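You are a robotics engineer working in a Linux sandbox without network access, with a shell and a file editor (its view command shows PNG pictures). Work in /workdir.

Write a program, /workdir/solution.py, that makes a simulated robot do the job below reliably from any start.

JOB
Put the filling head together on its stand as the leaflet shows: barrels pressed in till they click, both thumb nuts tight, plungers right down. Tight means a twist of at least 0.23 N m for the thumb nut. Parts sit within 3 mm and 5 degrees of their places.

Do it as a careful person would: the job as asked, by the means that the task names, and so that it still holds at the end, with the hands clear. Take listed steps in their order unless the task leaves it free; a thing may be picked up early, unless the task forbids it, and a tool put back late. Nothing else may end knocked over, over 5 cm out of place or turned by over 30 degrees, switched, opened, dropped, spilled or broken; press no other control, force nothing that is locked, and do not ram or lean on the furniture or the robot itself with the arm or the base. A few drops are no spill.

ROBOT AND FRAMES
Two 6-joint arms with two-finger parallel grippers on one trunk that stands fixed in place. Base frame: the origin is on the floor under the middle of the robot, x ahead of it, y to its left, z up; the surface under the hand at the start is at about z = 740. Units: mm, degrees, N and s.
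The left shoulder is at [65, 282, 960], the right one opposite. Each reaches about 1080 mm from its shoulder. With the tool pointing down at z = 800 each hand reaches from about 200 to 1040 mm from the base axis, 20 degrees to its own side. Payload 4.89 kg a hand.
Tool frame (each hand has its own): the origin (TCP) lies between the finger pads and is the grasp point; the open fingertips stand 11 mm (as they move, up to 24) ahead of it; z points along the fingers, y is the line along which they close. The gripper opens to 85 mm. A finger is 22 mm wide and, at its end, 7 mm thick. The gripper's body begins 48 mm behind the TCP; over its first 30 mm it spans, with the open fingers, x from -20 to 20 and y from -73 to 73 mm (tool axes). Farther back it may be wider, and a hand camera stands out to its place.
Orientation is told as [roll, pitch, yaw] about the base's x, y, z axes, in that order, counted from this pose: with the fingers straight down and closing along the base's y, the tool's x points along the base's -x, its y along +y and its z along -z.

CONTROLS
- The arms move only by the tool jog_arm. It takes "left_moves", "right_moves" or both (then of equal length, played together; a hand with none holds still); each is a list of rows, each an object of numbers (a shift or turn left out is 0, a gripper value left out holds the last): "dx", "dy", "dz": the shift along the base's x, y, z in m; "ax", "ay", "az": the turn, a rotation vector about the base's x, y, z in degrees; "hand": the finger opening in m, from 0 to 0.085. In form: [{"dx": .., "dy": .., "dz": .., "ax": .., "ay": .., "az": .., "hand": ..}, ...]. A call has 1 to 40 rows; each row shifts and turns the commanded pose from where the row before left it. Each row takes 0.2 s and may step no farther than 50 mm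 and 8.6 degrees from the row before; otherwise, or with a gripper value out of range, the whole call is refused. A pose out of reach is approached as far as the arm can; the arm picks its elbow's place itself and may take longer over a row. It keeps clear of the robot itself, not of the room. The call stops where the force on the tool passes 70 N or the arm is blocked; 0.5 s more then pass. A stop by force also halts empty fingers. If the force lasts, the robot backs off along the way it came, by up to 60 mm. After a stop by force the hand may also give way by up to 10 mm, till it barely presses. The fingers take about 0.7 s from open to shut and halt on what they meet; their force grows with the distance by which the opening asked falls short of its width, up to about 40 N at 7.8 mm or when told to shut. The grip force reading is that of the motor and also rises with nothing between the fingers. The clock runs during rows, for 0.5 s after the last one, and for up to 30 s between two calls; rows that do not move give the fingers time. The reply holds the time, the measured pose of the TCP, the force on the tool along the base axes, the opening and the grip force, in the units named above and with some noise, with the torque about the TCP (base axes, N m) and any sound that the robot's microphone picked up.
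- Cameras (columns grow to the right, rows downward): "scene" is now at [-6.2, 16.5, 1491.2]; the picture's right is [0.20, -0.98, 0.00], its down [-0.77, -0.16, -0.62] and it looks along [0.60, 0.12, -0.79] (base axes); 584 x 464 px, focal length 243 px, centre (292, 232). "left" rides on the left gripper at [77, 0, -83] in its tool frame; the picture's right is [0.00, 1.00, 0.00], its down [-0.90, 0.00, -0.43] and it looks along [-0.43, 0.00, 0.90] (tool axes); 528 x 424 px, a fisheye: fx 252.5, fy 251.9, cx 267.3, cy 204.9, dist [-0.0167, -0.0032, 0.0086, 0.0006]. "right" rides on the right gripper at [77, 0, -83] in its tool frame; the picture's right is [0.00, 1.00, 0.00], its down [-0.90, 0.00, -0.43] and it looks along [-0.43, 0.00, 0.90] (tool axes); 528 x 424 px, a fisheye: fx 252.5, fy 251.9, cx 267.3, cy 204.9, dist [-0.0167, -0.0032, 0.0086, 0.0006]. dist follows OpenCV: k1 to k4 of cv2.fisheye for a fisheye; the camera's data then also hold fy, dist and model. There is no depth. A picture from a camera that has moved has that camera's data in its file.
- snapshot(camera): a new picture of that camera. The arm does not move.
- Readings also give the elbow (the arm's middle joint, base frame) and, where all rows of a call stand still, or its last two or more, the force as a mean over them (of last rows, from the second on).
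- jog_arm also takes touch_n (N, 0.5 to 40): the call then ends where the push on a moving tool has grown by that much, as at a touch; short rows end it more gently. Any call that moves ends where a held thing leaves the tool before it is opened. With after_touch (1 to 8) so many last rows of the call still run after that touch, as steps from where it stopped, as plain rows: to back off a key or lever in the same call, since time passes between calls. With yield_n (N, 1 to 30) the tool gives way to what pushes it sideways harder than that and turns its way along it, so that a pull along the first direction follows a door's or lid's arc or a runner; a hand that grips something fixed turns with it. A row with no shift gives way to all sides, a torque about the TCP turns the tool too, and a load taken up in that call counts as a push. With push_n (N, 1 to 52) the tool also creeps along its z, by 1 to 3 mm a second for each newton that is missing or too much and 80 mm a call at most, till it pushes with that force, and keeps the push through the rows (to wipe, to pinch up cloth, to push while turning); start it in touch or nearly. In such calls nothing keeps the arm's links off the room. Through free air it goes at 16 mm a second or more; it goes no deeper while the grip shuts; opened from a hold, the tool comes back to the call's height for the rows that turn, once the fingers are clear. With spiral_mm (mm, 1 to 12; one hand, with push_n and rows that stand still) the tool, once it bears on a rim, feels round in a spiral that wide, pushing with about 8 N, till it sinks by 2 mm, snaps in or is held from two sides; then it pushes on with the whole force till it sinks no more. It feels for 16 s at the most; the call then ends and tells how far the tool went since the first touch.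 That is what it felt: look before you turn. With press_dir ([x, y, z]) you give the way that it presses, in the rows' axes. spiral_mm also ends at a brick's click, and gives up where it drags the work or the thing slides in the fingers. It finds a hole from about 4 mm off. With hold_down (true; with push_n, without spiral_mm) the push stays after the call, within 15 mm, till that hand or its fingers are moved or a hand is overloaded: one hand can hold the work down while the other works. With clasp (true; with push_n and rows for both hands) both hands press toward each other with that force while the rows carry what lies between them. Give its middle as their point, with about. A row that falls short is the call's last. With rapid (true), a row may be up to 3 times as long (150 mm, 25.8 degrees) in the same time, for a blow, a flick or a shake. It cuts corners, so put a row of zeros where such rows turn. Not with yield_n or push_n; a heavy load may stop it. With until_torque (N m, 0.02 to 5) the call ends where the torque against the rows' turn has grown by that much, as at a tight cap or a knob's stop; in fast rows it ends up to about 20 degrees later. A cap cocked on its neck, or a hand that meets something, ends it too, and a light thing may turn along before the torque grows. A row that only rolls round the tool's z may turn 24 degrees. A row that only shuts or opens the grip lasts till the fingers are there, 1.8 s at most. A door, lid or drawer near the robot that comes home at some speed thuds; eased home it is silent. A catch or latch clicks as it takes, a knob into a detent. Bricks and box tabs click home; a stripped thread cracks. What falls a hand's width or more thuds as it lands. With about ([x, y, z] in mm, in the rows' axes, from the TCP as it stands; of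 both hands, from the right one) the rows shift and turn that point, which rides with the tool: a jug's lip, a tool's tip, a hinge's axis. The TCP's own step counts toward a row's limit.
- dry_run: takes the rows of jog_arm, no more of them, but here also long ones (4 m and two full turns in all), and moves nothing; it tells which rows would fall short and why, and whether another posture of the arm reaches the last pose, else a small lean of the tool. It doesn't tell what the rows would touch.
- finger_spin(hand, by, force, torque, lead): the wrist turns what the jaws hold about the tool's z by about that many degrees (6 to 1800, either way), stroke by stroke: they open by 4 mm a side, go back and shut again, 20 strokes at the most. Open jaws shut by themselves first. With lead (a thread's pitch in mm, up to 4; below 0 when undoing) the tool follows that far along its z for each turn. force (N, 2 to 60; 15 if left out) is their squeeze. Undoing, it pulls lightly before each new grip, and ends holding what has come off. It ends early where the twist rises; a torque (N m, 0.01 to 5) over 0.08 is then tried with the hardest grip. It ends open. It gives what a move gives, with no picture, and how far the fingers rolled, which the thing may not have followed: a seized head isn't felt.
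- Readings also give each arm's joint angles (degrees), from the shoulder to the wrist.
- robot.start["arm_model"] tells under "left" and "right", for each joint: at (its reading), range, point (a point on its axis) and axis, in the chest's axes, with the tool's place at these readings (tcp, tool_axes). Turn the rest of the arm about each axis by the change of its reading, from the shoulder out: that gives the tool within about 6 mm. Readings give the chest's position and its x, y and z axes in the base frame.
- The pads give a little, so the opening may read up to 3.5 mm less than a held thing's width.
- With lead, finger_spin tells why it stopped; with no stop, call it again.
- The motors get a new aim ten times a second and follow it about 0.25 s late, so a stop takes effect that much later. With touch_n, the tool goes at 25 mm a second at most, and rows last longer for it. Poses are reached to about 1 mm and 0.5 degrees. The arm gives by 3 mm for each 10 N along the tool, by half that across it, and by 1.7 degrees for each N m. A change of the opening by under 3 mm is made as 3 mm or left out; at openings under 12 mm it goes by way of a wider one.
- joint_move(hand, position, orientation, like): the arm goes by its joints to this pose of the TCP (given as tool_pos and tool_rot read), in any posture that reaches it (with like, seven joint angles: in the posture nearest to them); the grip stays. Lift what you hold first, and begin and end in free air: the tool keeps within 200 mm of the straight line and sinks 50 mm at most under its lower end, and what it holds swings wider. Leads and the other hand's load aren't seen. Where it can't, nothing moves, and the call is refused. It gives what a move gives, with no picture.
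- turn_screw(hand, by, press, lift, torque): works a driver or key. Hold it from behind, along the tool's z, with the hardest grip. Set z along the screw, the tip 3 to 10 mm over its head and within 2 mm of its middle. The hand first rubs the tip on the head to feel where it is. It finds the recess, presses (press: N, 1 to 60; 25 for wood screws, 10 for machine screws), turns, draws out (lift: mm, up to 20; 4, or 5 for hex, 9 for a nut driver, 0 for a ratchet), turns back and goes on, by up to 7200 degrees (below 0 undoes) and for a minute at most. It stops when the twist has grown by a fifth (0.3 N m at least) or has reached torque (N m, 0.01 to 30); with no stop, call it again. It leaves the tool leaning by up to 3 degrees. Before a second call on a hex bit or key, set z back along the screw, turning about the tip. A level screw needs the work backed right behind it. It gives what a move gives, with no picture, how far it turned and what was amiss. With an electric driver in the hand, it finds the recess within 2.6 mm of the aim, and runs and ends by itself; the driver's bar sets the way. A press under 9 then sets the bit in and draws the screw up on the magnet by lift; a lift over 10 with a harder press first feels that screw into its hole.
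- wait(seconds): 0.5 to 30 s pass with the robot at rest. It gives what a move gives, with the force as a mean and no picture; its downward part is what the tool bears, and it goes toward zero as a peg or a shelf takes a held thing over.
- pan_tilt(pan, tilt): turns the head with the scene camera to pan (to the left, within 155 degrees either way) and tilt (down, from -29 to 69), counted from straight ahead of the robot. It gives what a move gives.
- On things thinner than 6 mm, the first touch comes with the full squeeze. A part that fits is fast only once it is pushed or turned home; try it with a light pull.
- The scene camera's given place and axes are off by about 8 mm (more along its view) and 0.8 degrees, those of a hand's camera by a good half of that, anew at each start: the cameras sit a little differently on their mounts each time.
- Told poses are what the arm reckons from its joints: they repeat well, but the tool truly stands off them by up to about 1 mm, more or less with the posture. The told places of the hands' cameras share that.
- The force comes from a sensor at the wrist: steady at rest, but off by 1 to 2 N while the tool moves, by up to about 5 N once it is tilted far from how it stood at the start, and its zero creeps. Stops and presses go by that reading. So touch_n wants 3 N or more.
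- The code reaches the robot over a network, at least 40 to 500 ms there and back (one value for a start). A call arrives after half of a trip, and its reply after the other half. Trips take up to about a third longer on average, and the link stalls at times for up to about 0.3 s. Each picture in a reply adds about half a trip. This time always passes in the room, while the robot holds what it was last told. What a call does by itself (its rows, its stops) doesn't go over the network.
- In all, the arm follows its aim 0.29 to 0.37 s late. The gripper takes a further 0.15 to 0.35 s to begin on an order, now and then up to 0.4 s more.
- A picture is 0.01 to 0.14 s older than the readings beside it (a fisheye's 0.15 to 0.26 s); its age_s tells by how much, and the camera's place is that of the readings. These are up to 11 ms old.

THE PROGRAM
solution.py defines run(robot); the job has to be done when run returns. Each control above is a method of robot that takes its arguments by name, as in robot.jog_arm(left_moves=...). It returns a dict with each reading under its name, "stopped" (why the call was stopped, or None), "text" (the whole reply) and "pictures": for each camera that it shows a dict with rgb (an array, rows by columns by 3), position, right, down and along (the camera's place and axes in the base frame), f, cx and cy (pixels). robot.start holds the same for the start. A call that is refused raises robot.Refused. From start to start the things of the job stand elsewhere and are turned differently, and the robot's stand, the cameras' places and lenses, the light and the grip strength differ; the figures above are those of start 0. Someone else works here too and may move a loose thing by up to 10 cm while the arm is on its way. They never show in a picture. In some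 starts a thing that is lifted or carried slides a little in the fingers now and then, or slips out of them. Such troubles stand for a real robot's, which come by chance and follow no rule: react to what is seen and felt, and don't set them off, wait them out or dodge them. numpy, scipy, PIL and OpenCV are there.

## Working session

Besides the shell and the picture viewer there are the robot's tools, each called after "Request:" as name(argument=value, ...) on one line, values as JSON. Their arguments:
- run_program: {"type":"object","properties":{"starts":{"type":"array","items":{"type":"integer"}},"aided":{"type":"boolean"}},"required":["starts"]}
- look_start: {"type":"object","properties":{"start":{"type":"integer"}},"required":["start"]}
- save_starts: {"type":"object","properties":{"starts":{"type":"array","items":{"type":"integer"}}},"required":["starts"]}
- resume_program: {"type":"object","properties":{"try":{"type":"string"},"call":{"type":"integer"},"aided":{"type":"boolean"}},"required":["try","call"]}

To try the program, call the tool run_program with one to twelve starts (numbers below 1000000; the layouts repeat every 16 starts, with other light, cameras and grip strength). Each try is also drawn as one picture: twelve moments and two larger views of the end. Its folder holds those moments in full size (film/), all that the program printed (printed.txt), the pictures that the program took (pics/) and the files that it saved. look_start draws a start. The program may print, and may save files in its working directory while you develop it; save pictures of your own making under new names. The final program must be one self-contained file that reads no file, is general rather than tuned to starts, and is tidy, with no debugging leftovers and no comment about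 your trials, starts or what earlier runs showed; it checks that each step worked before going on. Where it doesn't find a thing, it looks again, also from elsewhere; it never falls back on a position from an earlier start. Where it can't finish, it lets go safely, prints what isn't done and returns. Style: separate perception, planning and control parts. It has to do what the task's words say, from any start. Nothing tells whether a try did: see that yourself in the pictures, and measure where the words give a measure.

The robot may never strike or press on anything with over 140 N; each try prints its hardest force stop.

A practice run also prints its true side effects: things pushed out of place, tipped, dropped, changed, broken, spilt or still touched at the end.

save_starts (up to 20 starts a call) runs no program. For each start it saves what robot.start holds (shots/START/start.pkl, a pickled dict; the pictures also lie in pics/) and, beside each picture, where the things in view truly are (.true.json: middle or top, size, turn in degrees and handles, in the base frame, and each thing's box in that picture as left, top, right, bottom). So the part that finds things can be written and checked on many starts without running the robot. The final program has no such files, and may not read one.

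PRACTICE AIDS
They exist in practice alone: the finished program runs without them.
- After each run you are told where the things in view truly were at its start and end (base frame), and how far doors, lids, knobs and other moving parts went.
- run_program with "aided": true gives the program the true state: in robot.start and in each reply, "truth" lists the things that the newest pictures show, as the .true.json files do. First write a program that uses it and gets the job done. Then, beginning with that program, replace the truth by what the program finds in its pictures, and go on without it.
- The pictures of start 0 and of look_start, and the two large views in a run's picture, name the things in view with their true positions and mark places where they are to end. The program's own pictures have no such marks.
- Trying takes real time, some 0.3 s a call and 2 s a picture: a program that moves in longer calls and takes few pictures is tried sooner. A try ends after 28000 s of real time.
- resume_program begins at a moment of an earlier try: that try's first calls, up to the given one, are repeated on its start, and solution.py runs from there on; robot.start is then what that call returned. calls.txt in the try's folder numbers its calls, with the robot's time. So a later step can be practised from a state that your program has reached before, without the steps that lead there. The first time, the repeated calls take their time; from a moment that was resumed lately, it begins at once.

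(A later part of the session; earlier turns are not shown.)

Request:
run_program(starts=[65,66,68,70,71,73,74,76,77,79], aided=true)

```text
start 65: the program ran to its end; ended at 1030 s after 366 calls; force stops 0; side effects: none; picture: runs/016_start65/film.png
truly, at the start (base frame, mm): filling nozzle middle [717.0, 156.0, 754.0], turned -160.0 degrees; dosing plunger middle [634.0, -156.0, 803.0], turned -90.0 degrees; filling nozzle middle [622.0, 177.0, 751.0], turned 40.0 degrees; dosing plunger middle [634.0, -200.0, 803.0], turned -90.0 degrees; filling nozzle middle [432.0, 219.0, 754.0], turned 89.0 degrees; dosing plunger middle [634.0, -244.0, 803.0], turned -90.0 degrees; guide plate middle [504.0, 15.0, 760.0], turned -90.0 degrees; dosing barrel middle [680.0, 279.0, 752.0], turned -31.0 degrees; dosing barrel middle [689.0, 212.0, 751.0], turned 42.0 degrees; dosing barrel middle [717.0, 99.0, 751.0], turned 82.0 degrees; thumb nut middle [546.0, -165.0, 748.0], turned -55.0 degrees; thumb nut middle [425.0, -168.0, 748.0], turned 41.0 degrees; battery cell middle [629.0, -398.0, 778.0], turned -90.0 degrees; cell cover middle [539.0, -420.0, 748.0], turned -90.0 degrees; battery cell middle [629.0, -442.0, 778.0], turned -90.0 degrees
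truly, at the end (base frame, mm): filling nozzle middle [624.0, 57.0, 801.0], turned -125.0 degrees; dosing plunger middle [634.0, -156.0, 803.0], turned -90.0 degrees; filling nozzle middle [624.0, -27.0, 801.0], turned 11.0 degrees; dosing plunger middle [634.0, -200.0, 803.0], turned -90.0 degrees; filling nozzle middle [624.0, 15.0, 801.0], turned 165.0 degrees; dosing plunger middle [634.0, -244.0, 803.0], turned -90.0 degrees; guide plate middle [383.0, -335.0, 744.0], turned 0.0 degrees; dosing barrel middle [624.0, 57.0, 858.0], turned -56.0 degrees; dosing barrel middle [624.0, 15.0, 858.0], turned -180.0 degrees; dosing barrel middle [624.0, -27.0, 858.0], turned 29.0 degrees; thumb nut middle [546.0, -165.0, 748.0], turned -55.0 degrees; thumb nut middle [425.0, -168.0, 748.0], turned 41.0 degrees; cell cover middle [539.0, -420.0, 748.0], turned -90.0 degrees; vaporiser body middle [569.0, -590.0, 778.0], turned -90.0 degrees; battery cell middle [629.0, -442.0, 778.0], turned -90.0 degrees; battery cell middle [629.0, -398.0, 778.0], turned -90.0 degrees
Nozzle 1 is set into the shelf.
Mishap: the nozzle slipped out of the left hand.
Nozzle 2 is set into the shelf.
Nozzle 3 is set into the shelf.
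Mishap: the barrel slipped out of the left hand.
Barrel 1 is pressed in till it clicked.
Barrel 2 is pressed in till it clicked.
Mishap: the barrel slipped out of the right hand.
Barrel 3 is pressed in till it clicked.
Mishap: the guide plate slipped out of the left hand.
The guide plate isn't where it was; looking for it.
No guide plate is to be found.
Not done: guide plate 1, thumb nut 1, thumb nut 2, plunger 1, plunger 2, plunger 3.

start 66: the program ran to its end; ended at 939 s after 322 calls; force stops 0; side effects: none; picture: runs/016_start66/film.png
truly, at the start (base frame, mm): filling nozzle middle [534.0, 107.0, 754.0], turned 71.0 degrees; dosing plunger middle [734.0, -156.0, 803.0], turned -90.0 degrees; filling nozzle middle [651.0, 106.0, 754.0], turned 101.0 degrees; dosing plunger middle [734.0, -200.0, 803.0], turned -90.0 degrees; filling nozzle middle [465.0, -66.0, 754.0], turned 31.0 degrees; dosing plunger middle [734.0, -244.0, 803.0], turned -90.0 degrees; guide plate middle [604.0, 15.0, 760.0], turned -90.0 degrees; dosing barrel middle [730.0, 314.0, 754.0], turned 130.0 degrees; dosing barrel middle [878.0, 270.0, 751.0], turned -29.0 degrees; dosing barrel middle [691.0, 195.0, 751.0], turned -11.0 degrees; thumb nut middle [654.0, -213.0, 748.0], turned 122.0 degrees; thumb nut middle [515.0, -316.0, 748.0], turned -122.0 degrees
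truly, at the end (base frame, mm): filling nozzle middle [724.0, -27.0, 801.0], turned 82.0 degrees; dosing plunger middle [734.0, -156.0, 803.0], turned -90.0 degrees; filling nozzle middle [724.0, 57.0, 801.0], turned -138.0 degrees; dosing plunger middle [734.0, -200.0, 803.0], turned -90.0 degrees; filling nozzle middle [724.0, 15.0, 801.0], turned 162.0 degrees; dosing plunger middle [734.0, -244.0, 803.0], turned -90.0 degrees; guide plate middle [415.0, 165.0, 758.0], turned 120.0 degrees; dosing barrel middle [724.0, -27.0, 858.0], turned -162.0 degrees; dosing barrel middle [724.0, 15.0, 858.0], turned 162.0 degrees; dosing barrel middle [724.0, 57.0, 858.0], turned -61.0 degrees; thumb nut middle [654.0, -213.0, 748.0], turned 122.0 degrees; thumb nut middle [515.0, -316.0, 748.0], turned -122.0 degrees
Mishap: the nozzle slipped out of the left hand.
Nozzle 1 is set into the shelf.
Nozzle 2 is set into the shelf.
Mishap: the nozzle slipped out of the left hand.
Nozzle 3 is set into the shelf.
Barrel 1 is pressed in till it clicked.
Barrel 2 is pressed in till it clicked.
Mishap: the barrel slipped out of the left hand.
Barrel 3 is pressed in till it clicked.
Mishap: the guide plate slipped out of the left hand.
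No guide plate is to be found.
Not done: guide plate 1, thumb nut 1, thumb nut 2, plunger 1, plunger 2, plunger 3.

start 68: the program ran to its end; ended at 1454 s after 409 calls; force stops 0; side effects: w nut1 was dropped, not set down; w guide plate was dropped, not set down; picture: runs/016_start68/film.png
truly, at the start (base frame, mm): filling nozzle middle [417.0, 246.0, 754.0], turned -8.0 degrees; dosing plunger middle [684.0, -206.0, 803.0], turned -90.0 degrees; filling nozzle middle [787.0, 73.0, 754.0], turned 85.0 degrees; dosing plunger middle [684.0, -250.0, 803.0], turned -90.0 degrees; filling nozzle middle [769.0, -161.0, 754.0], turned 68.0 degrees; dosing plunger middle [684.0, -294.0, 803.0], turned -90.0 degrees; guide plate middle [554.0, -35.0, 760.0], turned -90.0 degrees; dosing barrel middle [851.0, 177.0, 751.0], turned -45.0 degrees; dosing barrel middle [684.0, 180.0, 784.0], turned -90.0 degrees; dosing barrel middle [777.0, 126.0, 751.0], turned 78.0 degrees; thumb nut middle [611.0, -131.0, 748.0], turned 168.0 degrees; thumb nut middle [611.0, -245.0, 748.0], turned -116.0 degrees; battery cell middle [679.0, -448.0, 778.0], turned -90.0 degrees; battery cell middle [679.0, -492.0, 778.0], turned -90.0 degrees; cell cover middle [589.0, -470.0, 748.0], turned -90.0 degrees
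truly, at the end (base frame, mm): filling nozzle middle [674.0, -77.0, 801.0], turned 131.0 degrees; dosing plunger middle [674.0, -77.0, 875.0], turned 29.0 degrees; filling nozzle middle [674.0, -35.0, 801.0], turned 34.0 degrees; dosing plunger middle [673.0, -35.0, 875.0], turned 17.0 degrees; filling nozzle middle [674.0, 7.0, 801.0], turned -108.0 degrees; dosing plunger middle [674.0, 7.0, 875.0], turned 49.0 degrees; guide plate middle [674.0, -34.0, 884.0], turned 90.0 degrees; dosing barrel middle [674.0, -77.0, 858.0], turned -173.0 degrees; dosing barrel middle [674.0, -35.0, 858.0], turned -15.0 degrees; dosing barrel middle [674.0, 7.0, 858.0], turned -168.0 degrees; thumb nut middle [674.0, 59.0, 896.0], turned -169.0 degrees; thumb nut middle [674.0, -129.0, 896.0], turned -156.0 degrees; cell cover middle [589.0, -470.0, 748.0], turned -90.0 degrees
Mishap: the nozzle slipped out of the left hand.
Nozzle 1 is set into the shelf.
Nozzle 2 is set into the shelf.
Nozzle 3 is set into the shelf.
Barrel 1 is pressed in till it clicked.
Barrel 2 is pressed in till it clicked.
Barrel 3 is pressed in till it clicked.
Mishap: the guide plate slipped out of the right hand.
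Mishap: the guide plate slipped out of the right hand.
Guide plate 1 is pressed down to its stop.
Mishap: the thumb nut slipped out of the right hand.
Thumb nut 1 is tightened to 0.4 N m.
Mishap: the thumb nut slipped out of the right hand.
Thumb nut 2 is tightened to 0.4 N m.
Mishap: the plunger slipped out of the right hand.
Plunger 1 is pressed down to its stop.
Plunger 2 is pressed down to its stop.
Mishap: the plunger slipped out of the right hand.
The fingers didn't get a good hold of the plunger; looking again.
Plunger 3 is pressed down to its stop.
The filling head is put together.

start 70: the program ran to its end; ended at 729 s after 271 calls; force stops 0; side effects: none; picture: runs/016_start70/film.png
truly, at the start (base frame, mm): filling nozzle middle [795.0, 256.0, 754.0], turned 119.0 degrees; dosing plunger middle [634.0, -106.0, 803.0], turned -90.0 degrees; filling nozzle middle [460.0, 264.0, 754.0], turned 71.0 degrees; dosing plunger middle [634.0, -150.0, 803.0], turned -90.0 degrees; filling nozzle middle [638.0, 389.0, 750.0], turned 109.0 degrees; dosing plunger middle [634.0, -194.0, 803.0], turned -90.0 degrees; guide plate middle [504.0, 65.0, 760.0], turned -90.0 degrees; dosing barrel middle [676.0, 339.0, 751.0], turned 4.0 degrees; dosing barrel middle [689.0, 240.0, 751.0], turned -2.0 degrees; dosing barrel middle [720.0, 205.0, 751.0], turned -17.0 degrees; thumb nut middle [499.0, -96.0, 748.0], turned 40.0 degrees; thumb nut middle [466.0, -176.0, 748.0], turned 23.0 degrees; battery cell middle [629.0, -348.0, 778.0], turned -90.0 degrees; battery cell middle [629.0, -392.0, 778.0], turned -90.0 degrees; cell cover middle [539.0, -370.0, 748.0], turned -90.0 degrees
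truly, at the end (base frame, mm): filling nozzle middle [624.0, 107.0, 801.0], turned -131.0 degrees; dosing plunger middle [634.0, -106.0, 803.0], turned -90.0 degrees; filling nozzle middle [623.0, 65.0, 805.0], turned 168.0 degrees; dosing plunger middle [634.0, -150.0, 803.0], turned -90.0 degrees; filling nozzle middle [624.0, 24.0, 803.0], turned 131.0 degrees; dosing plunger middle [634.0, -194.0, 803.0], turned -90.0 degrees; guide plate middle [594.0, 67.0, 822.0], turned 144.0 degrees; dosing barrel middle [637.0, 64.0, 860.0], turned -119.0 degrees; dosing barrel middle [622.0, 16.0, 859.0], turned 2.0 degrees; dosing barrel middle [624.0, 107.0, 858.0], turned -117.0 degrees; thumb nut middle [499.0, -96.0, 748.0], turned 40.0 degrees; thumb nut middle [466.0, -176.0, 748.0], turned 23.0 degrees; vaporiser body middle [569.0, -540.0, 778.0], turned -90.0 degrees; cell cover middle [539.0, -370.0, 748.0], turned -90.0 degrees; battery cell middle [629.0, -392.0, 778.0], turned -90.0 degrees; battery cell middle [629.0, -348.0, 778.0], turned -90.0 degrees
Nozzle 1 is set into the shelf.
Nozzle 2 is set into the shelf.
Nozzle 3 is set into the shelf.
Barrel 1 is pressed in till it clicked.
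Barrel 2 is pressed in till it clicked.
Barrel 3 is pressed in till it clicked.
Mishap: the guide plate slipped out of the left hand.
No guide plate is to be found.
Not done: guide plate 1, thumb nut 1, thumb nut 2, plunger 1, plunger 2, plunger 3.

start 71: the program ran to its end; ended at 1425 s after 377 calls; force stops 0; side effects: none; picture: runs/016_start71/film.png
truly, at the start (base frame, mm): filling nozzle middle [773.0, 105.0, 754.0], turned -28.0 degrees; dosing plunger middle [684.0, -206.0, 803.0], turned -90.0 degrees; filling nozzle middle [548.0, 207.0, 754.0], turned 16.0 degrees; dosing plunger middle [684.0, -250.0, 803.0], turned -90.0 degrees; filling nozzle middle [480.0, 147.0, 754.0], turned -107.0 degrees; dosing plunger middle [684.0, -294.0, 803.0], turned -90.0 degrees; guide plate middle [554.0, -35.0, 760.0], turned -90.0 degrees; dosing barrel middle [749.0, 265.0, 751.0], turned -139.0 degrees; dosing barrel middle [768.0, 178.0, 751.0], turned 23.0 degrees; dosing barrel middle [684.0, 136.0, 784.0], turned -90.0 degrees; thumb nut middle [571.0, -190.0, 748.0], turned 100.0 degrees; thumb nut middle [547.0, -335.0, 748.0], turned 21.0 degrees
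truly, at the end (base frame, mm): filling nozzle middle [674.0, 7.0, 801.0], turned -132.0 degrees; dosing plunger middle [673.0, -77.0, 875.0], turned 134.0 degrees; filling nozzle middle [674.0, -77.0, 801.0], turned 107.0 degrees; dosing plunger middle [673.0, -35.0, 875.0], turned 15.0 degrees; filling nozzle middle [674.0, -35.0, 801.0], turned 171.0 degrees; dosing plunger middle [674.0, 7.0, 875.0], turned 49.0 degrees; guide plate middle [674.0, -35.0, 884.0], turned -90.0 degrees; dosing barrel middle [674.0, -35.0, 858.0], turned 171.0 degrees; dosing barrel middle [674.0, -77.0, 858.0], turned -163.0 degrees; dosing barrel middle [674.0, 7.0, 858.0], turned 58.0 degrees; thumb nut middle [674.0, -129.0, 896.0], turned 166.0 degrees; thumb nut middle [674.0, 59.0, 896.0], turned 45.0 degrees; cell cover middle [589.0, -470.0, 748.0], turned -90.0 degrees
Nozzle 1 is set into the shelf.
Mishap: the nozzle slipped out of the left hand.
Nozzle 2 is set into the shelf.
Nozzle 3 is set into the shelf.
Mishap: the barrel slipped out of the left hand.
Barrel 1 is pressed in till it clicked.
Barrel 2 is pressed in till it clicked.
Mishap: the barrel slipped out of the left hand.
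Barrel 3 is pressed in till it clicked.
Guide plate 1 is pressed down to its stop.
Mishap: the thumb nut slipped out of the right hand.
Thumb nut 1 is tightened to 0.4 N m.
Mishap: the thumb nut slipped out of the right hand.
Thumb nut 2 is tightened to 0.4 N m.
Mishap: the plunger slipped out of the right hand.
Plunger 1 is pressed down to its stop.
Mishap: the plunger slipped out of the right hand.
Plunger 2 is pressed down to its stop.
Plunger 3 is pressed down to its stop.
The filling head is put together.

start 73: the program ran to its end; ended at 1284 s after 325 calls; force stops 0; side effects: none; picture: runs/016_start73/film.png
truly, at the start (base frame, mm): filling nozzle middle [888.0, 83.0, 754.0], turned -58.0 degrees; dosing plunger middle [684.0, -256.0, 803.0], turned -90.0 degrees; filling nozzle middle [546.0, 124.0, 754.0], turned -130.0 degrees; dosing plunger middle [684.0, -300.0, 803.0], turned -90.0 degrees; filling nozzle middle [480.0, -62.0, 754.0], turned 104.0 degrees; dosing plunger middle [684.0, -344.0, 803.0], turned -90.0 degrees; guide plate middle [554.0, -85.0, 760.0], turned -90.0 degrees; dosing barrel middle [869.0, 175.0, 751.0], turned -142.0 degrees; dosing barrel middle [678.0, 201.0, 755.0], turned -53.0 degrees; dosing barrel middle [661.0, 63.0, 755.0], turned 159.0 degrees; thumb nut middle [483.0, -126.0, 748.0], turned -171.0 degrees; thumb nut middle [605.0, -354.0, 748.0], turned 18.0 degrees
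truly, at the end (base frame, mm): filling nozzle middle [674.0, -127.0, 801.0], turned 116.0 degrees; dosing plunger middle [675.0, -43.0, 875.0], turned 45.0 degrees; filling nozzle middle [674.0, -43.0, 801.0], turned -108.0 degrees; dosing plunger middle [675.0, -127.0, 875.0], turned 45.0 degrees; filling nozzle middle [674.0, -85.0, 801.0], turned -170.0 degrees; dosing plunger middle [674.0, -85.0, 875.0], turned 15.0 degrees; guide plate middle [674.0, -85.0, 884.0], turned -90.0 degrees; dosing barrel middle [674.0, -127.0, 858.0], turned -70.0 degrees; dosing barrel middle [674.0, -85.0, 858.0], turned -180.0 degrees; dosing barrel middle [674.0, -43.0, 858.0], turned 179.0 degrees; thumb nut middle [674.0, -179.0, 896.0], turned -96.0 degrees; thumb nut middle [674.0, 9.0, 896.0], turned 61.0 degrees; cell cover middle [589.0, -520.0, 748.0], turned -90.0 degrees
Nozzle 1 is set into the shelf.
Nozzle 2 is set into the shelf.
Nozzle 3 is set into the shelf.
Mishap: the barrel slipped out of the left hand.
The barrel met a rim; lifting it again.
Barrel 1 is pressed in till it clicked.
Barrel 2 is pressed in till it clicked.
Barrel 3 is pressed in till it clicked.
Mishap: the guide plate slipped out of the right hand.
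Guide plate 1 is pressed down to its stop.
Thumb nut 1 is tightened to 0.4 N m.
Mishap: the thumb nut slipped out of the right hand.
Thumb nut 2 is tightened to 0.4 N m.
Plunger 1 is pressed down to its stop.
Plunger 2 is pressed down to its stop.
Plunger 3 is pressed down to its stop.
The filling head is put together.

start 74: the program ran to its end; ended at 920 s after 299 calls; force stops 0; side effects: none; picture: runs/016_start74/film.png
truly, at the start (base frame, mm): filling nozzle middle [526.0, 153.0, 754.0], turned 156.0 degrees; dosing plunger middle [734.0, -156.0, 803.0], turned -90.0 degrees; filling nozzle middle [674.0, 9.0, 754.0], turned 51.0 degrees; dosing plunger middle [734.0, -200.0, 803.0], turned -90.0 degrees; filling nozzle middle [596.0, 365.0, 754.0], turned 95.0 degrees; dosing plunger middle [734.0, -244.0, 803.0], turned -90.0 degrees; guide plate middle [604.0, 15.0, 760.0], turned -90.0 degrees; dosing barrel middle [842.0, 331.0, 751.0], turned -69.0 degrees; dosing barrel middle [829.0, 244.0, 751.0], turned -69.0 degrees; dosing barrel middle [802.0, 163.0, 751.0], turned 156.0 degrees; thumb nut middle [797.0, -145.0, 748.0], turned 108.0 degrees; thumb nut middle [545.0, -207.0, 748.0], turned -134.0 degrees
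truly, at the end (base frame, mm): filling nozzle middle [724.0, 15.0, 801.0], turned 171.0 degrees; dosing plunger middle [734.0, -156.0, 803.0], turned -90.0 degrees; filling nozzle middle [724.0, 57.0, 801.0], turned 124.0 degrees; dosing plunger middle [734.0, -200.0, 803.0], turned -90.0 degrees; filling nozzle middle [724.0, -26.0, 804.0], turned 160.0 degrees; dosing plunger middle [734.0, -244.0, 803.0], turned -90.0 degrees; guide plate middle [689.0, 6.0, 831.0], turned 131.0 degrees; dosing barrel middle [724.0, 15.0, 858.0], turned 168.0 degrees; dosing barrel middle [727.0, -36.0, 860.0], turned -170.0 degrees; dosing barrel middle [724.0, 57.0, 858.0], turned 93.0 degrees; thumb nut middle [797.0, -145.0, 748.0], turned 108.0 degrees; thumb nut middle [545.0, -207.0, 748.0], turned -134.0 degrees
Nozzle 1 is set into the shelf.
Nozzle 2 is set into the shelf.
Mishap: the nozzle slipped out of the left hand.
Nozzle 3 is set into the shelf.
The barrel isn't where it was; looking for it.
Barrel 1 is pressed in till it clicked.
Barrel 2 is pressed in till it clicked.
Barrel 3 is pressed in till it clicked.
Mishap: the guide plate slipped out of the left hand.
No guide plate is to be found.
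Not done: guide plate 1, thumb nut 1, thumb nut 2, plunger 1, plunger 2, plunger 3.

start 76: the program ran to its end; ended at 1031 s after 311 calls; force stops 0; side effects: none; picture: runs/016_start76/film.png
truly, at the start (base frame, mm): filling nozzle middle [762.0, 184.0, 754.0], turned 161.0 degrees; dosing plunger middle [684.0, -106.0, 803.0], turned -90.0 degrees; filling nozzle middle [720.0, 404.0, 754.0], turned -8.0 degrees; dosing plunger middle [684.0, -150.0, 803.0], turned -90.0 degrees; filling nozzle middle [558.0, 251.0, 754.0], turned -75.0 degrees; dosing plunger middle [684.0, -194.0, 803.0], turned -90.0 degrees; guide plate middle [554.0, 65.0, 760.0], turned -90.0 degrees; dosing barrel middle [592.0, 406.0, 751.0], turned 61.0 degrees; dosing barrel middle [776.0, 283.0, 751.0], turned -54.0 degrees; dosing barrel middle [658.0, 195.0, 751.0], turned 81.0 degrees; thumb nut middle [450.0, -6.0, 748.0], turned -4.0 degrees; thumb nut middle [582.0, -221.0, 748.0], turned -56.0 degrees; battery cell middle [679.0, -348.0, 778.0], turned -90.0 degrees; battery cell middle [679.0, -392.0, 778.0], turned -90.0 degrees; cell cover middle [589.0, -370.0, 748.0], turned -90.0 degrees
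truly, at the end (base frame, mm): 
Nozzle 1 is set into the shelf.
Mishap: the nozzle slipped out of the left hand.
Nozzle 2 is set into the shelf.
No nozzle can be gripped as it lies.
No nozzle can be gripped as it lies.
No nozzle can be gripped as it lies.
No nozzle can be gripped as it lies.
No nozzle can be gripped as it lies.
No nozzle can be gripped as it lies.
No nozzle can be gripped as it lies.
No nozzle can be gripped as it lies.
No nozzle can be gripped as it lies.
No nozzle can be gripped as it lies.
No nozzle can be gripped as it lies.
No nozzle can be gripped as it lies.
No nozzle can be gripped as it lies.
No nozzle can be gripped as it lies.
Not done: nozzle 3, barrel 1, barrel 2, barrel 3, guide plate 1, thumb nut 1, thumb nut 2, plunger 1, plunger 2, plunger 3.

start 77: the program ran to its end; ended at 1179 s after 288 calls; force stops 0; side effects: none; picture: runs/016_start77/film.png
truly, at the start (base frame, mm): filling nozzle middle [760.0, 294.0, 754.0], turned 133.0 degrees; dosing plunger middle [734.0, -256.0, 803.0], turned -90.0 degrees; filling nozzle middle [823.0, -124.0, 754.0], turned 166.0 degrees; dosing plunger middle [734.0, -300.0, 803.0], turned -90.0 degrees; filling nozzle middle [495.0, 135.0, 754.0], turned -51.0 degrees; dosing plunger middle [734.0, -344.0, 803.0], turned -90.0 degrees; guide plate middle [604.0, -85.0, 760.0], turned -90.0 degrees; dosing barrel middle [794.0, 244.0, 751.0], turned -121.0 degrees; dosing barrel middle [806.0, 138.0, 751.0], turned -117.0 degrees; dosing barrel middle [741.0, 67.0, 755.0], turned 109.0 degrees; thumb nut middle [557.0, -245.0, 748.0], turned 44.0 degrees; thumb nut middle [612.0, -285.0, 748.0], turned -127.0 degrees; battery cell middle [729.0, -498.0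, 778.0], turned -90.0 degrees
truly, at the end (base frame, mm): filling nozzle middle [724.0, -43.0, 801.0], turned -98.0 degrees; dosing plunger middle [724.0, -127.0, 875.0], turned 46.0 degrees; filling nozzle middle [724.0, -127.0, 801.0], turned 130.0 degrees; dosing plunger middle [724.0, -43.0, 875.0], turned 99.0 degrees; filling nozzle middle [724.0, -85.0, 801.0], turned 161.0 degrees; dosing plunger middle [724.0, -85.0, 875.0], turned 15.0 degrees; guide plate middle [724.0, -85.0, 884.0], turned 90.0 degrees; dosing barrel middle [724.0, -85.0, 858.0], turned 33.0 degrees; dosing barrel middle [724.0, -127.0, 858.0], turned -161.0 degrees; dosing barrel middle [724.0, -43.0, 858.0], turned 165.0 degrees; thumb nut middle [724.0, -179.0, 896.0], turned 87.0 degrees; thumb nut middle [724.0, 9.0, 896.0], turned -49.0 degrees
Nozzle 1 is set into the shelf.
Nozzle 2 is set into the shelf.
Nozzle 3 is set into the shelf.
Barrel 1 is pressed in till it clicked.
Barrel 2 is pressed in till it clicked.
Barrel 3 is pressed in till it clicked.
Mishap: the guide plate slipped out of the right hand.
Mishap: the guide plate slipped out of the right hand.
Guide plate 1 is pressed down to its stop.
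Thumb nut 1 is tightened to 0.4 N m.
Thumb nut 2 is tightened to 0.4 N m.
Plunger 1 is pressed down to its stop.
Mishap: the plunger slipped out of the right hand.
Plunger 2 is pressed down to its stop.
Plunger 3 is pressed down to its stop.
The filling head is put together.

start 79: the program ran to its end; ended at 1301 s after 415 calls; force stops 0; side effects: none; picture: runs/016_start79/film.png
truly, at the start (base frame, mm): filling nozzle middle [728.0, 99.0, 754.0], turned -44.0 degrees; dosing plunger middle [634.0, -156.0, 803.0], turned -90.0 degrees; filling nozzle middle [709.0, -6.0, 754.0], turned -69.0 degrees; dosing plunger middle [634.0, -200.0, 803.0], turned -90.0 degrees; filling nozzle middle [436.0, 135.0, 754.0], turned -62.0 degrees; dosing plunger middle [634.0, -244.0, 803.0], turned -90.0 degrees; guide plate middle [504.0, 15.0, 760.0], turned -90.0 degrees; dosing barrel middle [776.0, 324.0, 751.0], turned 82.0 degrees; dosing barrel middle [714.0, 253.0, 751.0], turned -170.0 degrees; dosing barrel middle [700.0, 181.0, 751.0], turned 129.0 degrees; thumb nut middle [486.0, -141.0, 748.0], turned -32.0 degrees; thumb nut middle [727.0, -251.0, 748.0], turned 175.0 degrees; battery cell middle [629.0, -398.0, 778.0], turned -90.0 degrees; leaflet middle [872.0, -40.0, 873.0], turned -87.0 degrees; cell cover middle [539.0, -420.0, 748.0], turned -90.0 degrees; battery cell middle [629.0, -442.0, 778.0], turned -90.0 degrees
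truly, at the end (base frame, mm): filling nozzle middle [624.0, -27.0, 801.0], turned 134.0 degrees; dosing plunger middle [634.0, -156.0, 803.0], turned -90.0 degrees; filling nozzle middle [624.0, 56.0, 805.0], turned 141.0 degrees; dosing plunger middle [634.0, -200.0, 803.0], turned -90.0 degrees; filling nozzle middle [624.0, 15.0, 801.0], turned -175.0 degrees; dosing plunger middle [634.0, -244.0, 803.0], turned -90.0 degrees; guide plate middle [553.0, 24.0, 744.0], turned -91.0 degrees; dosing barrel middle [624.0, 15.0, 858.0], turned 176.0 degrees; dosing barrel middle [624.0, -27.0, 858.0], turned 136.0 degrees; dosing barrel middle [619.0, 64.0, 861.0], turned 165.0 degrees; thumb nut middle [486.0, -141.0, 748.0], turned -32.0 degrees; thumb nut middle [727.0, -251.0, 748.0], turned 175.0 degrees; cell cover middle [539.0, -420.0, 748.0], turned -90.0 degrees; vaporiser body middle [569.0, -590.0, 778.0], turned -90.0 degrees; battery cell middle [629.0, -442.0, 778.0], turned -90.0 degrees; battery cell middle [629.0, -398.0, 778.0], turned -90.0 degrees
Nozzle 1 is set into the shelf.
Nozzle 2 is set into the shelf.
Mishap: the nozzle slipped out of the right hand.
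Nozzle 3 is set into the shelf.
Barrel 1 is pressed in till it clicked.
The barrel isn't where it was; looking for it.
Barrel 2 is pressed in till it clicked.
Barrel 3 is pressed in till it clicked.
Mishap: the guide plate slipped out of the left hand.
Mishap: the guide plate slipped out of the left hand.
No guide plate can be gripped as it lies.
No guide plate can be gripped as it lies.
No guide plate can be gripped as it lies.
No guide plate can be gripped as it lies.
No guide plate can be gripped as it lies.
No guide plate can be gripped as it lies.
No guide plate can be gripped as it lies.
No guide plate can be gripped as it lies.
No guide plate can be gripped as it lies.
No guide plate can be gripped as it lies.
No guide plate can be gripped as it lies.
No guide plate can be gripped as it lies.
Not done: guide plate 1, thumb nut 1, thumb nut 2, plunger 1, plunger 2, plunger 3.
```

```bash
cd /workdir; for s in 65 66 70 74 79; do echo "== $s"; awk '/DROP guide/{f=1} f' runs/016_start$s/log.txt | grep -v -E "^  #.* (snap|jog [0-9]+  \[)" | cut -c1-200 | head -24; done
```

```text
== 65
DROP guide plate 26
!!! Mishap: the guide plate slipped out of the left hand.
  #215 r2 t618 l jog 11 touch_n=15 [624.6 15.7 975.7] F[-0 0 -0] w39.9  
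find_parts 3v guide plate [-167 -11 191]25 (4.7s)
TRUTH [('[-64 -46 13]', 5)]
next_pick === guide plate right direct=True at[-167 -11 191] slant0 w36 c0.0 open52 lean25 camz0.0 lift1 (0.1s)
fit_again guide plate m0.22 s0.15 moved[3.1 -0.3 -0.0] 7.7deg err[-100.6 34.7 178.8] tilt 24.8/5 (0.3s)
!!! The guide plate isn't where it was; looking for it.
find_parts 3v guide plate [-63 -47 13]175 (3.6s)
TRUTH [('[-64 -46 13]', 5)]
next_pick === guide plate right direct=False at[-63 -47 13] slant0 w36 c6.0 open52 lean5 camz0.0 lift1 (0.9s)
fit_again guide plate m0.61 s0.65 moved[-0.7 1.2 -0.0] 0.0deg err[-0.0 0.2 -0.1] tilt 175.1/5 (0.4s)
  #233 r3 t673 r jog 17 touch_n=5.0 [537.6 36.8 770.7] F[-1 -0 0] w52.5  
  #235 r3 t678 r jog 12 touch_n=10 [537.5 36.9 815.3] F[-0 1 -2] w36.0  
laying_out [-169 -350 25] (0.4s)
  #237 r4 t687 r jog 22 touch_n=4 [453.7 -334.4 764.3] F[-0 1 -0] w36.0 stopped in row 19 (right hand): TOUCH 
  #239 r2 t692 r jog 12 touch_n=10 [453.1 -334.3 809.1] F[-0 0 -0] w40.2  
find_parts 3v guide plate  (6.3s)
find_parts 17v guide plate  (16.9s)
TRUTH [('[-241 -350 5]', 0)]
find_parts 22v guide plate  (22.6s)
find_parts 22v plunger [10 -259 63]0; [10 -215 62]0; [10 -171 63]0 (3.4s)
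find_parts 22v thumb nut [-198 -183 8]0; [-78 -180 8]0 (6.5s)
find_parts 22v guide plate  (18.3s)
== 66
DROP guide plate 8
!!! Mishap: the guide plate slipped out of the left hand.
  #188 r2 t564 l jog 11 touch_n=15 [723.4 14.7 975.2] F[0 -0 -0] w40.0  
find_parts 3v guide plate [-84 12 10]164 (10.1s)
TRUTH [('[-82 15 13]', 29)]
next_pick === guide plate left direct=False at[-84 12 10] slant18 w37 c7.6 open43 lean2 camz-0.0 lift1 (1.5s)
fit_again guide plate m0.75 s0.41 moved[-0.4 2.3 0.0] 0.0deg err[-1.7 -0.4 -2.8] tilt 163.6/29 (0.4s)
  #197 r3 t605 l jog 17 touch_n=5.0 [638.6 129.4 763.6] F[1 0 -0] w42.9  
  #199 r5 t610 l jog 12 touch_n=10 [638.3 129.2 807.9] F[1 0 -2] w7.9  
laying_out [-260 63 26] (0.2s)
  #201 r10 t620 l jog 23 touch_n=4 [464.0 77.2 764.9] F[0 1 0] w7.9 stopped in row 20 (left hand): TOUCH 
  #203 r3 t625 l jog 12 touch_n=10 [462.5 76.6 809.9] F[1 0 -0] w12.8  
find_parts 3v guide plate  (4.6s)
find_parts 17v guide plate  (18.9s)
TRUTH [('[-308 150 19]', 90)]
find_parts 20v guide plate  (21.9s)
find_parts 20v plunger [10 -259 63]0; [10 -171 63]0; [10 -215 63]0 (3.3s)
find_parts 20v thumb nut [-70 -228 8]0; [-208 -330 8]0 (6.8s)
find_parts 20v guide plate  (21.6s)
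find_parts 20v plunger [10 -171 63]0; [10 -215 63]0; [10 -259 63]1 (2.7s)
find_parts 20v thumb nut [-70 -228 8]0; [-208 -330 8]0 (5.9s)
!!! No guide plate is to be found.
!!! Not done: guide plate 1, thumb nut 1, thumb nut 2, plunger 1, plunger 2, plunger 3.
real 1492 cpu 203
== 70
DROP guide plate 19
!!! Mishap: the guide plate slipped out of the left hand.
  #145 r3 t412 l jog 11 touch_n=15 [592.8 65.9 977.7] F[0 0 -0] w40.0  
find_parts 3v guide plate  (5.9s)
find_parts 17v guide plate  (13.3s)
TRUTH [('[-30 2 82]', 113)]
find_parts 22v guide plate  (14.7s)
find_parts 22v plunger [10 -259 63]0; [10 -171 63]0; [10 -215 63]0 (2.8s)
find_parts 22v thumb nut [-125 -161 8]0; [-158 -241 8]0 (4.6s)
find_parts 22v guide plate  (14.1s)
find_parts 22v plunger [10 -171 63]0; [10 -259 63]0; [10 -215 63]0 (3.4s)
find_parts 22v thumb nut [-125 -161 8]0; [-158 -241 8]0 (6.1s)
!!! No guide plate is to be found.
!!! Not done: guide plate 1, thumb nut 1, thumb nut 2, plunger 1, plunger 2, plunger 3.
real 1236 cpu 147
== 74
DROP guide plate 21
!!! Mishap: the guide plate slipped out of the left hand.
  #181 r2 t578 l jog 11 touch_n=15 [702.8 14.8 977.5] F[-0 0 0] w40.0  
find_parts 3v guide plate  (6.8s)
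find_parts 17v guide plate  (15.7s)
TRUTH [('[-35 -9 91]', 56)]
find_parts 20v guide plate  (17.5s)
find_parts 20v plunger [10 -259 63]0; [10 -215 63]1; [10 -171 63]0 (2.3s)
find_parts 20v thumb nut [-179 -222 8]0; [73 -160 8]0 (5.1s)
find_parts 20v guide plate  (21.2s)
find_parts 20v plunger [10 -215 62]0; [10 -259 62]0; [10 -170 62]1 (3.1s)
find_parts 20v thumb nut [-179 -222 8]0; [73 -160 8]0 (5.6s)
!!! No guide plate is to be found.
!!! Not done: guide plate 1, thumb nut 1, thumb nut 2, plunger 1, plunger 2, plunger 3.
real 1404 cpu 214
== 79
DROP guide plate 12
!!! Mishap: the guide plate slipped out of the left hand.
  #188 r2 t561 l jog 11 touch_n=15 [554.6 15.0 981.0] F[0 1 -1] w40.0  
find_parts 3v guide plate [-76 23 17]178 (3.8s)
TRUTH [('[-76 23 18]', 178)]
next_pick === guide plate left direct=True at[-76 23 17] slant0 w36 c1.5 open46 lean2 camz0.0 lift1 (0.3s)
fit_again guide plate m0.81 s0.63 moved[0.1 -0.4 0.0] 0.0deg err[-0.3 -0.1 -0.5] tilt 178.0/178 (0.5s)
  #197 r3 t587 l jog 17 touch_n=5.0 [538.7 10.3 769.3] F[0 -0 -1] w46.1  
  #199 r3 t592 l jog 12 touch_n=10 [538.8 10.3 813.9] F[-0 -0 -3] w36.0  
DROP guide plate 0
!!! Mishap: the guide plate slipped out of the left hand.
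  #202 r3 t600 l jog 11 touch_n=15 [538.6 11.4 956.9] F[0 0 -1] w40.0  
find_parts 3v guide plate [-73 21 5]1 (8.2s)
TRUTH [('[-72 20 5]', 180)]
next_pick None (1.1s)
!!! No guide plate can be gripped as it lies.
  #209 r4 t629 l jog 20 touch_n=4 [557.8 49.8 774.0] F[2 -0 1] w0.0 stopped in row 17 (left hand): TOUCH 
  #210 r10 t633 l jog 18 touch_n=18 [557.7 20.0 773.1] F[1 4 4] w0.0  
  #211 r3 t636 l jog 11 touch_n=15 [557.7 19.7 811.7] F[2 0 -1] w0.0  
find_parts 3v guide plate [-71 10 4]0 (6.4s)
TRUTH [('[-71 10 5]', 180)]
next_pick None (0.1s)
!!! No guide plate can be gripped as it lies.
  #217 r4 t661 l jog 20 touch_n=4 [546.2 32.4 771.3] F[-1 -1 -0] w0.0 stopped in row 16 (left hand): TOUCH 
```

```bash
cd /workdir && awk '/DROP guide/{f=1} f' runs/016_start68/log.txt | awk '/Thumb nut 2 is/{exit} 1' | grep -v -E "^  #.* snap" | cut -c1-190; echo; awk '/Nozzle 2 is/{f=1} f' runs/016_start76/log.txt | grep -v "^  #" | head -8 | cut -c1-200
```

```text
DROP guide plate 4
  #175 r3 t530 r jog 10  [614.1 -34.9 939.3] F[-0 1 0] w0.0  ['heard: thud']
!!! Mishap: the guide plate slipped out of the right hand.
  #176 r1 t532 r jog 3  [614.1 -34.9 939.3] F[0 1 0] w40.0  
  #177 r2 t535 r jog 11 touch_n=15 [613.9 -34.8 979.5] F[1 1 -1] w40.0  
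  #178 r3 t539 r jog 11  [582.9 -94.2 872.3] F[2 0 1] w40.0  
  #180 r3 t544 r jog 20  [555.3 -2.6 872.8] F[-1 1 -2] w40.0  
  #182 r3 t549 r jog 18  [640.2 14.0 948.3] F[-1 1 -1] w40.0  
find_parts 3v guide plate [-112 -1 20]0 (2.2s)
TRUTH [('[-112 -1 20]', 0)]
next_pick === guide plate right direct=True at[-112 -1 20] slant0 w36 c0.0 open52 lean0 camz0.0 lift1 (0.1s)
  #184 r7 t560 r jog 35  [561.9 -36.2 816.2] F[-0 1 0] w52.0  
fit_again guide plate m0.59 s0.57 moved[-0.6 -0.1 -0.0] 0.0deg err[-0.6 -0.0 0.1] tilt 0.3/0 (0.4s)
  #186 r4 t564 r jog 17 touch_n=5.0 [562.5 -35.9 771.3] F[-0 1 1] w52.0  
  #187 r2 t566 r jog 3  [562.5 -36.0 771.1] F[-0 1 0] w35.6  
  #188 r3 t569 r jog 12 touch_n=10 [562.0 -36.2 816.0] F[0 1 -2] w35.6  
DROP guide plate 3
  #189 r3 t572 r jog 9  [589.9 -35.7 942.6] F[-1 1 0] w0.0  ['heard: thud']
!!! Mishap: the guide plate slipped out of the right hand.
  #190 r1 t574 r jog 3  [589.9 -35.7 942.7] F[-1 1 0] w40.0  
  #191 r2 t577 r jog 11 touch_n=15 [589.8 -35.8 982.9] F[0 1 -0] w40.0  
  #192 r2 t580 r jog 7  [592.2 -102.8 872.5] F[2 -1 2] w40.0  
  #194 r4 t585 r jog 20  [523.1 -38.0 872.3] F[0 2 -1] w40.0  
  #196 r4 t590 r jog 20  [588.1 31.2 871.9] F[-1 2 -1] w40.0  
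find_parts 3v guide plate [-115 -1 20]7 (6.5s)
TRUTH [('[-114 -1 20]', 0)]
next_pick === guide plate right direct=True at[-115 -1 20] slant0 w36 c2.5 open52 lean7 camz0.0 lift1 (0.2s)
  #198 r6 t600 r jog 8  [551.1 -35.6 823.5] F[-0 1 -0] w52.0  
fit_again guide plate m0.74 s0.68 moved[1.0 -0.6 -0.0] 0.0deg err[0.3 -0.9 -0.8] tilt 7.0/0 (0.4s)
  #200 r5 t604 r jog 17 touch_n=5.0 [557.8 -36.9 778.6] F[-0 1 0] w52.0  
  #201 r2 t606 r jog 3  [557.8 -36.9 778.6] F[0 1 0] w36.4  
  #202 r4 t609 r jog 12 touch_n=10 [558.7 -37.0 823.7] F[0 1 -1] w36.4  
  #203 r6 t616 r jog 31  [674.6 -34.9 943.8] F[-0 0 -2] w36.4  
  #205 r6 t621 l jog 21  [680.7 133.4 926.1] F[1 2 3] w26.0  
fit_held 2v guide plate m0.78 s0.49 moved[-0.3 0.1 -0.1] 0.5deg err[0.3 -0.7 -0.9] tilt 0.5/7 (0.8s)
line_up short0 az122 (1.9s)
  #207 r8 t628 r jog 23 touch_n=5.0 [674.1 -34.9 904.2] F[-0 1 1] w36.4  
lower True part-seat [-0.3 0.2 1.2] (0.0s)
  #208 r3 t630 r jog 14 touch_n=8.0 [674.3 -34.9 902.1] F[-0 1 0] w36.0 stopped in row 7 (right hand): TOUCH 
  #209 r1 t631 r jog 3  [674.2 -34.8 902.1] F[-0 1 0] w40.4  
  #210 r2 t634 r jog 12 touch_n=10 [674.1 -34.7 946.7] F[-0 1 -0] w40.4  
fit_seated 2v guide plate m0.79 s0.74 moved[-0.2 0.3 -0.1] 0.2deg err[-0.1 -0.7 -0.4] tilt 0.2/0 (0.5s)
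!!! Guide plate 1 is pressed down to its stop.
next_pick === thumb nut right direct=True at[-63 -210 8] slant0 w28 c0.0 open44 lean0 camz0.0 lift1 (0.5s)
  #213 r4 t641 r jog 17  [610.9 -244.7 812.2] F[0 1 0] w44.4  
fit_again thumb nut m0.82 s0.63 moved[-0.3 0.5 -0.0] 0.0deg err[-0.1 0.4 0.1] tilt 0.0/0 (0.3s)
  #215 r4 t645 r jog 17 touch_n=5.0 [611.1 -244.5 765.7] F[-0 1 0] w44.4  
  #216 r1 t647 r jog 3  [611.2 -244.5 765.8] F[-0 0 1] w28.0  
  #217 r4 t650 r jog 12 touch_n=10 [610.9 -244.7 811.4] F[0 2 -1] w28.0  
DROP thumb nut 3
  #218 r3 t653 r jog 9  [618.2 -231.4 944.7] F[-1 1 0] w0.0  ['heard: thud']
!!! Mishap: the thumb nut slipped out of the right hand.
  #219 r1 t655 r jog 3  [618.2 -231.4 944.7] F[-0 1 0] w32.8  
  #220 r2 t658 r jog 11 touch_n=15 [618.4 -231.5 984.3] F[-0 1 -0] w32.8  
  #221 r2 t660 r jog 7  [561.0 -267.4 872.8] F[2 1 0] w32.8  
  #223 r3 t666 r jog 20  [583.1 -173.7 872.6] F[-1 2 -2] w32.8  
  #225 r4 t673 r jog 31  [631.0 -248.4 887.7] F[0 1 1] w32.8  
find_parts 3v thumb nut [-64 -210 8]0 (1.1s)
TRUTH [('[-63 -96 8]', 0), ('[-63 -210 8]', 0)]
next_pick === thumb nut right direct=True at[-64 -210 8] slant0 w28 c0.0 open44 lean0 camz0.0 lift1 (0.3s)
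  #227 r4 t679 r jog 20  [610.6 -245.9 811.0] F[-0 2 0] w44.0  
fit_again thumb nut m0.82 s0.62 moved[0.0 -0.2 -0.0] 0.0deg err[-0.3 -0.4 0.1] tilt 0.0/0 (0.4s)
  #229 r3 t684 r jog 17 touch_n=5.0 [610.3 -245.2 768.0] F[0 1 1] w44.0  
  #230 r2 t686 r jog 3  [610.4 -245.2 768.0] F[-0 0 1] w28.0  
  #231 r4 t689 r jog 12 touch_n=10 [610.2 -245.6 813.0] F[0 1 -1] w28.0  
  #232 r4 t692 r jog 13  [674.7 -128.5 947.7] F[-1 1 -1] w28.0  
  #234 r3 t695 l jog 10  [769.0 21.5 930.5] F[0 2 2] w26.0  
fit_held 2v thumb nut m0.77 s0.64 moved[-0.0 0.1 0.1] 0.4deg err[-0.3 -0.3 -1.1] tilt 0.6/1 (0.5s)
  #236 r2 t697 r jog 3 touch_n=5.0 [673.5 -129.6 947.9] F[0 1 -1] w28.0  
line_up short0 az15 (1.4s)
  #237 r4 t701 r jog 17 touch_n=5.0 [673.9 -129.2 921.4] F[0 2 0] w28.0 stopped in row 16 (right hand): TOUCH 
lower True part-seat [-0.0 0.3 5.3] (0.0s)
  #238 r56 t765 r fin 0 hand=right by=1800 lead=1.25 torque=0.4 [673.9 -129.3 917.8] F[-1 1 0] w42.0  ['fingers rolled: 1050.0', 'strokes: 7']
  #239 r79 t825 r fin 0 hand=right by=1800 lead=1.25 torque=0.4 [674.2 -129.2 917.3] F[0 1 -0] w42.0 the twist at the wrist rose to the torque asked for ['fingers rolled: 581.0', 'strokes: 6
  #240 r2 t826 r jog 3  [674.2 -129.2 917.3] F[-0 1 -0] w46.8  
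  #241 r2 t829 r jog 12 touch_n=10 [674.2 -129.3 962.1] F[-1 1 -0] w46.8  
fit_seated 2v thumb nut m0.79 s0.63 moved[0.0 -0.1 -0.8] 0.2deg err[0.2 -0.1 -0.7] tilt 0.2/0 (0.3s)
!!! Thumb nut 1 is tightened to 0.4 N m.
next_pick === thumb nut right direct=False at[-63 -96 9] slant35 w28 c1.6 open44 lean35 camz-0.6 lift1 (0.6s)
  #244 r3 t835 r jog 11  [575.4 -130.9 802.5] F[0 2 -1] w44.0  
fit_again thumb nut m0.80 s0.61 moved[-0.1 -0.0 -0.0] 0.0deg err[-0.0 0.0 0.1] tilt 0.0/0 (0.4s)
  #246 r4 t839 r jog 17 touch_n=5.0 [601.0 -131.3 765.7] F[-0 2 -1] w44.0  
  #247 r2 t841 r jog 3  [601.0 -131.2 765.7] F[-0 2 -1] w27.2  
  #248 r3 t844 r jog 12 touch_n=10 [601.5 -131.1 810.1] F[-0 2 -2] w27.2  
laying_out [-210 -159 27] (0.8s)
DROP thumb nut 7
  #249 r5 t849 r jog 13  [475.5 -189.1 801.5] F[1 1 0] w0.0  
!!! Mishap: the thumb nut slipped out of the right hand.
  #250 r1 t851 r jog 3  [475.5 -189.1 801.5] F[1 1 0] w32.0  
  #251 r2 t854 r jog 10 touch_n=15 [462.0 -206.4 835.1] F[2 1 0] w32.0  
  #253 r3 t859 r jog 21  [540.2 -213.0 871.9] F[1 -1 2] w32.0  
  #255 r7 t869 r jog 40  [512.7 -121.6 872.4] F[-2 0 -1] w32.0  
  #256 r1 t870 r jog 2  [512.8 -121.6 872.3] F[-2 0 -1] w32.0  
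find_parts 3v thumb nut [-192 -102 8]180 (1.5s)
TRUTH [('[-192 -102 8]', 180), ('[-0 -94 156]', 0)]
next_pick === thumb nut right direct=False at[-192 -102 8] slant140 w28 c5.0 open44 lean40 camz0.6 lift1 (0.3s)
  #258 r3 t875 r jog 13  [471.2 -98.7 800.7] F[-1 2 -1] w44.0  
fit_again thumb nut m0.79 s0.69 moved[1.2 -2.5 0.0] 0.0deg err[0.9 -2.5 0.1] tilt 180.0/180 (0.4s)
  #260 r3 t880 r jog 16 touch_n=5.0 [480.7 -128.6 766.0] F[-1 2 -2] w44.0  
  #261 r2 t882 r jog 3  [480.7 -128.6 766.0] F[-1 2 -2] w27.6  
  #262 r4 t884 r jog 12 touch_n=10 [480.5 -129.0 810.5] F[-1 2 -3] w27.6  
laying_out [-231 -116 25] (0.2s)
  #263 r5 t889 r jog 16  [443.8 -150.8 798.8] F[3 -1 2] w27.6  
  #264 r5 t893 r jog 22 touch_n=4 [443.4 -151.5 763.5] F[3 -1 4] w27.6 stopped in row 19 (right hand): TOUCH 
  #265 r1 t895 r jog 3  [443.4 -151.5 763.5] F[2 -1 4] w32.0  
  #266 r2 t898 r jog 12 touch_n=10 [460.8 -181.4 792.4] F[2 -1 3] w32.0  
  #268 r3 t902 l jog 15  [548.6 53.6 848.0] F[-0 2 2] w26.0  
  #270 r4 t907 r jog 14  [413.5 -125.7 888.4] F[-1 1 -1] w32.0  
find_parts 3v thumb nut [-240 -101 14]90 (1.5s)
TRUTH [('[-240 -101 14]', 90), ('[-0 -94 156]', 0)]
next_pick === thumb nut right direct=False at[-240 -101 14] slant55 w28 c1.0 open44 lean35 camz0.8 lift1 (0.3s)
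  #272 r5 t913 l jog 19  [379.4 480.5 1121.6] F[0 -0 0] w26.0  
  #273 r2 t916 r jog 10  [413.5 -100.4 802.6] F[-2 2 -2] w44.0  
fit_again thumb nut m0.78 s0.48 moved[0.8 -1.5 0.0] 0.1deg err[0.8 -1.5 -0.6] tilt 90.0/90 (0.3s)
  #275 r3 t921 r jog 17 touch_n=5.0 [427.2 -124.7 765.0] F[-2 3 -2] w44.0  
  #276 r2 t922 r jog 3  [427.5 -124.5 765.3] F[-1 3 -1] w27.2  
  #277 r3 t925 r jog 11 touch_n=10 [427.2 -125.0 805.3] F[-1 2 -3] w27.2  
laying_out [-240 -113 23] (0.8s)
  #278 r6 t930 r jog 17  [434.0 -147.4 797.3] F[3 -1 2] w27.2  
  #279 r5 t934 r jog 22 touch_n=4 [434.8 -147.2 762.4] F[3 -1 3] w27.2 stopped in row 19 (right hand): TOUCH 
  #280 r1 t936 r jog 3  [434.8 -147.3 762.4] F[3 -1 3] w31.6  
  #281 r2 t939 r jog 12 touch_n=10 [434.2 -184.1 788.5] F[3 -1 3] w31.6  
  #283 r2 t943 r jog 14  [432.5 -67.7 872.7] F[-2 1 -2] w31.6  
  #285 r2 t947 r jog 14  [415.8 -125.6 887.0] F[0 2 -0] w31.6  
find_parts 3v thumb nut [-239 -100 8]0 (1.5s)
TRUTH [('[-239 -100 8]', 0), ('[-0 -94 156]', 0)]
next_pick === thumb nut right direct=True at[-239 -100 8] slant0 w28 c0.0 open44 lean0 camz0.0 lift1 (0.6s)
  #287 r4 t953 r jog 13  [434.7 -135.1 812.5] F[-0 1 0] w44.4  
fit_again thumb nut m0.76 s0.67 moved[0.1 -0.3 -0.0] 0.0deg err[0.1 -0.2 0.1] tilt 0.0/0 (0.3s)
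  #289 r2 t958 r jog 17 touch_n=5.0 [434.2 -134.7 766.7] F[0 2 0] w44.4  
  #290 r1 t959 r jog 3  [434.4 -134.7 766.8] F[-0 1 0] w27.2  
  #291 r3 t962 r jog 12 touch_n=10 [434.0 -135.1 811.7] F[-0 1 -0] w27.2  
  #292 r5 t967 r jog 20  [674.5 59.4 946.3] F[-0 2 -1] w27.2  
  #294 r5 t972 l jog 18  [768.5 209.3 930.7] F[-1 2 2] w26.0  
fit_held 2v thumb nut m0.75 s0.63 moved[-1.1 0.1 -0.0] 0.7deg err[-0.3 -0.3 -0.4] tilt 0.9/0 (0.6s)
  #296 r2 t974 r jog 3 touch_n=5.0 [674.3 58.3 947.1] F[-1 2 -0] w27.2  
line_up short0 az16 (1.6s)
  #297 r4 t978 r jog 17 touch_n=5.0 [674.0 58.6 920.6] F[-2 2 -0] w27.2  
lower True part-seat [-0.8 0.2 5.7] (0.0s)
  #298 r69 t1043 r fin 0 hand=right by=1800 lead=1.25 torque=0.4 [674.6 59.6 916.4] F[-1 2 -0] w41.6  ['fingers rolled: 1040.0', 'strokes: 7']
  #299 r91 t1105 r fin 0 hand=right by=1800 lead=1.25 torque=0.4 [675.1 58.9 914.5] F[-1 1 -0] w41.6  ['fingers rolled: 598.0', 'strokes: 6']
  #300 r43 t1139 r fin 0 hand=right by=1800 lead=1.25 torque=0.4 [674.6 59.4 912.4] F[-1 1 -0] w41.2 the twist at the wrist rose to the torque asked for ['fingers rolled: 121.0', 'strokes: 5
  #301 r1 t1140 r jog 3  [674.6 59.5 912.4] F[-1 1 -0] w45.6  
  #302 r4 t1144 r jog 12 touch_n=10 [673.8 59.2 957.3] F[-1 1 -0] w45.2  
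fit_seated 2v thumb nut m0.78 s0.67 moved[-0.0 0.1 -0.4] 0.4deg err[0.1 0.1 -0.2] tilt 0.4/0 (0.3s)

!!! Nozzle 2 is set into the shelf.
next_pick None (0.4s)
!!! No nozzle can be gripped as it lies.
find_parts 3v nozzle [141 101 27]180 (1.6s)
TRUTH [('[141 101 27]', 180), ('[0 -0 61]', 0), ('[0 -42 61]', 0)]
next_pick None (0.4s)
!!! No nozzle can be gripped as it lies.
find_parts 3v nozzle [141 101 27]180 (1.9s)
```

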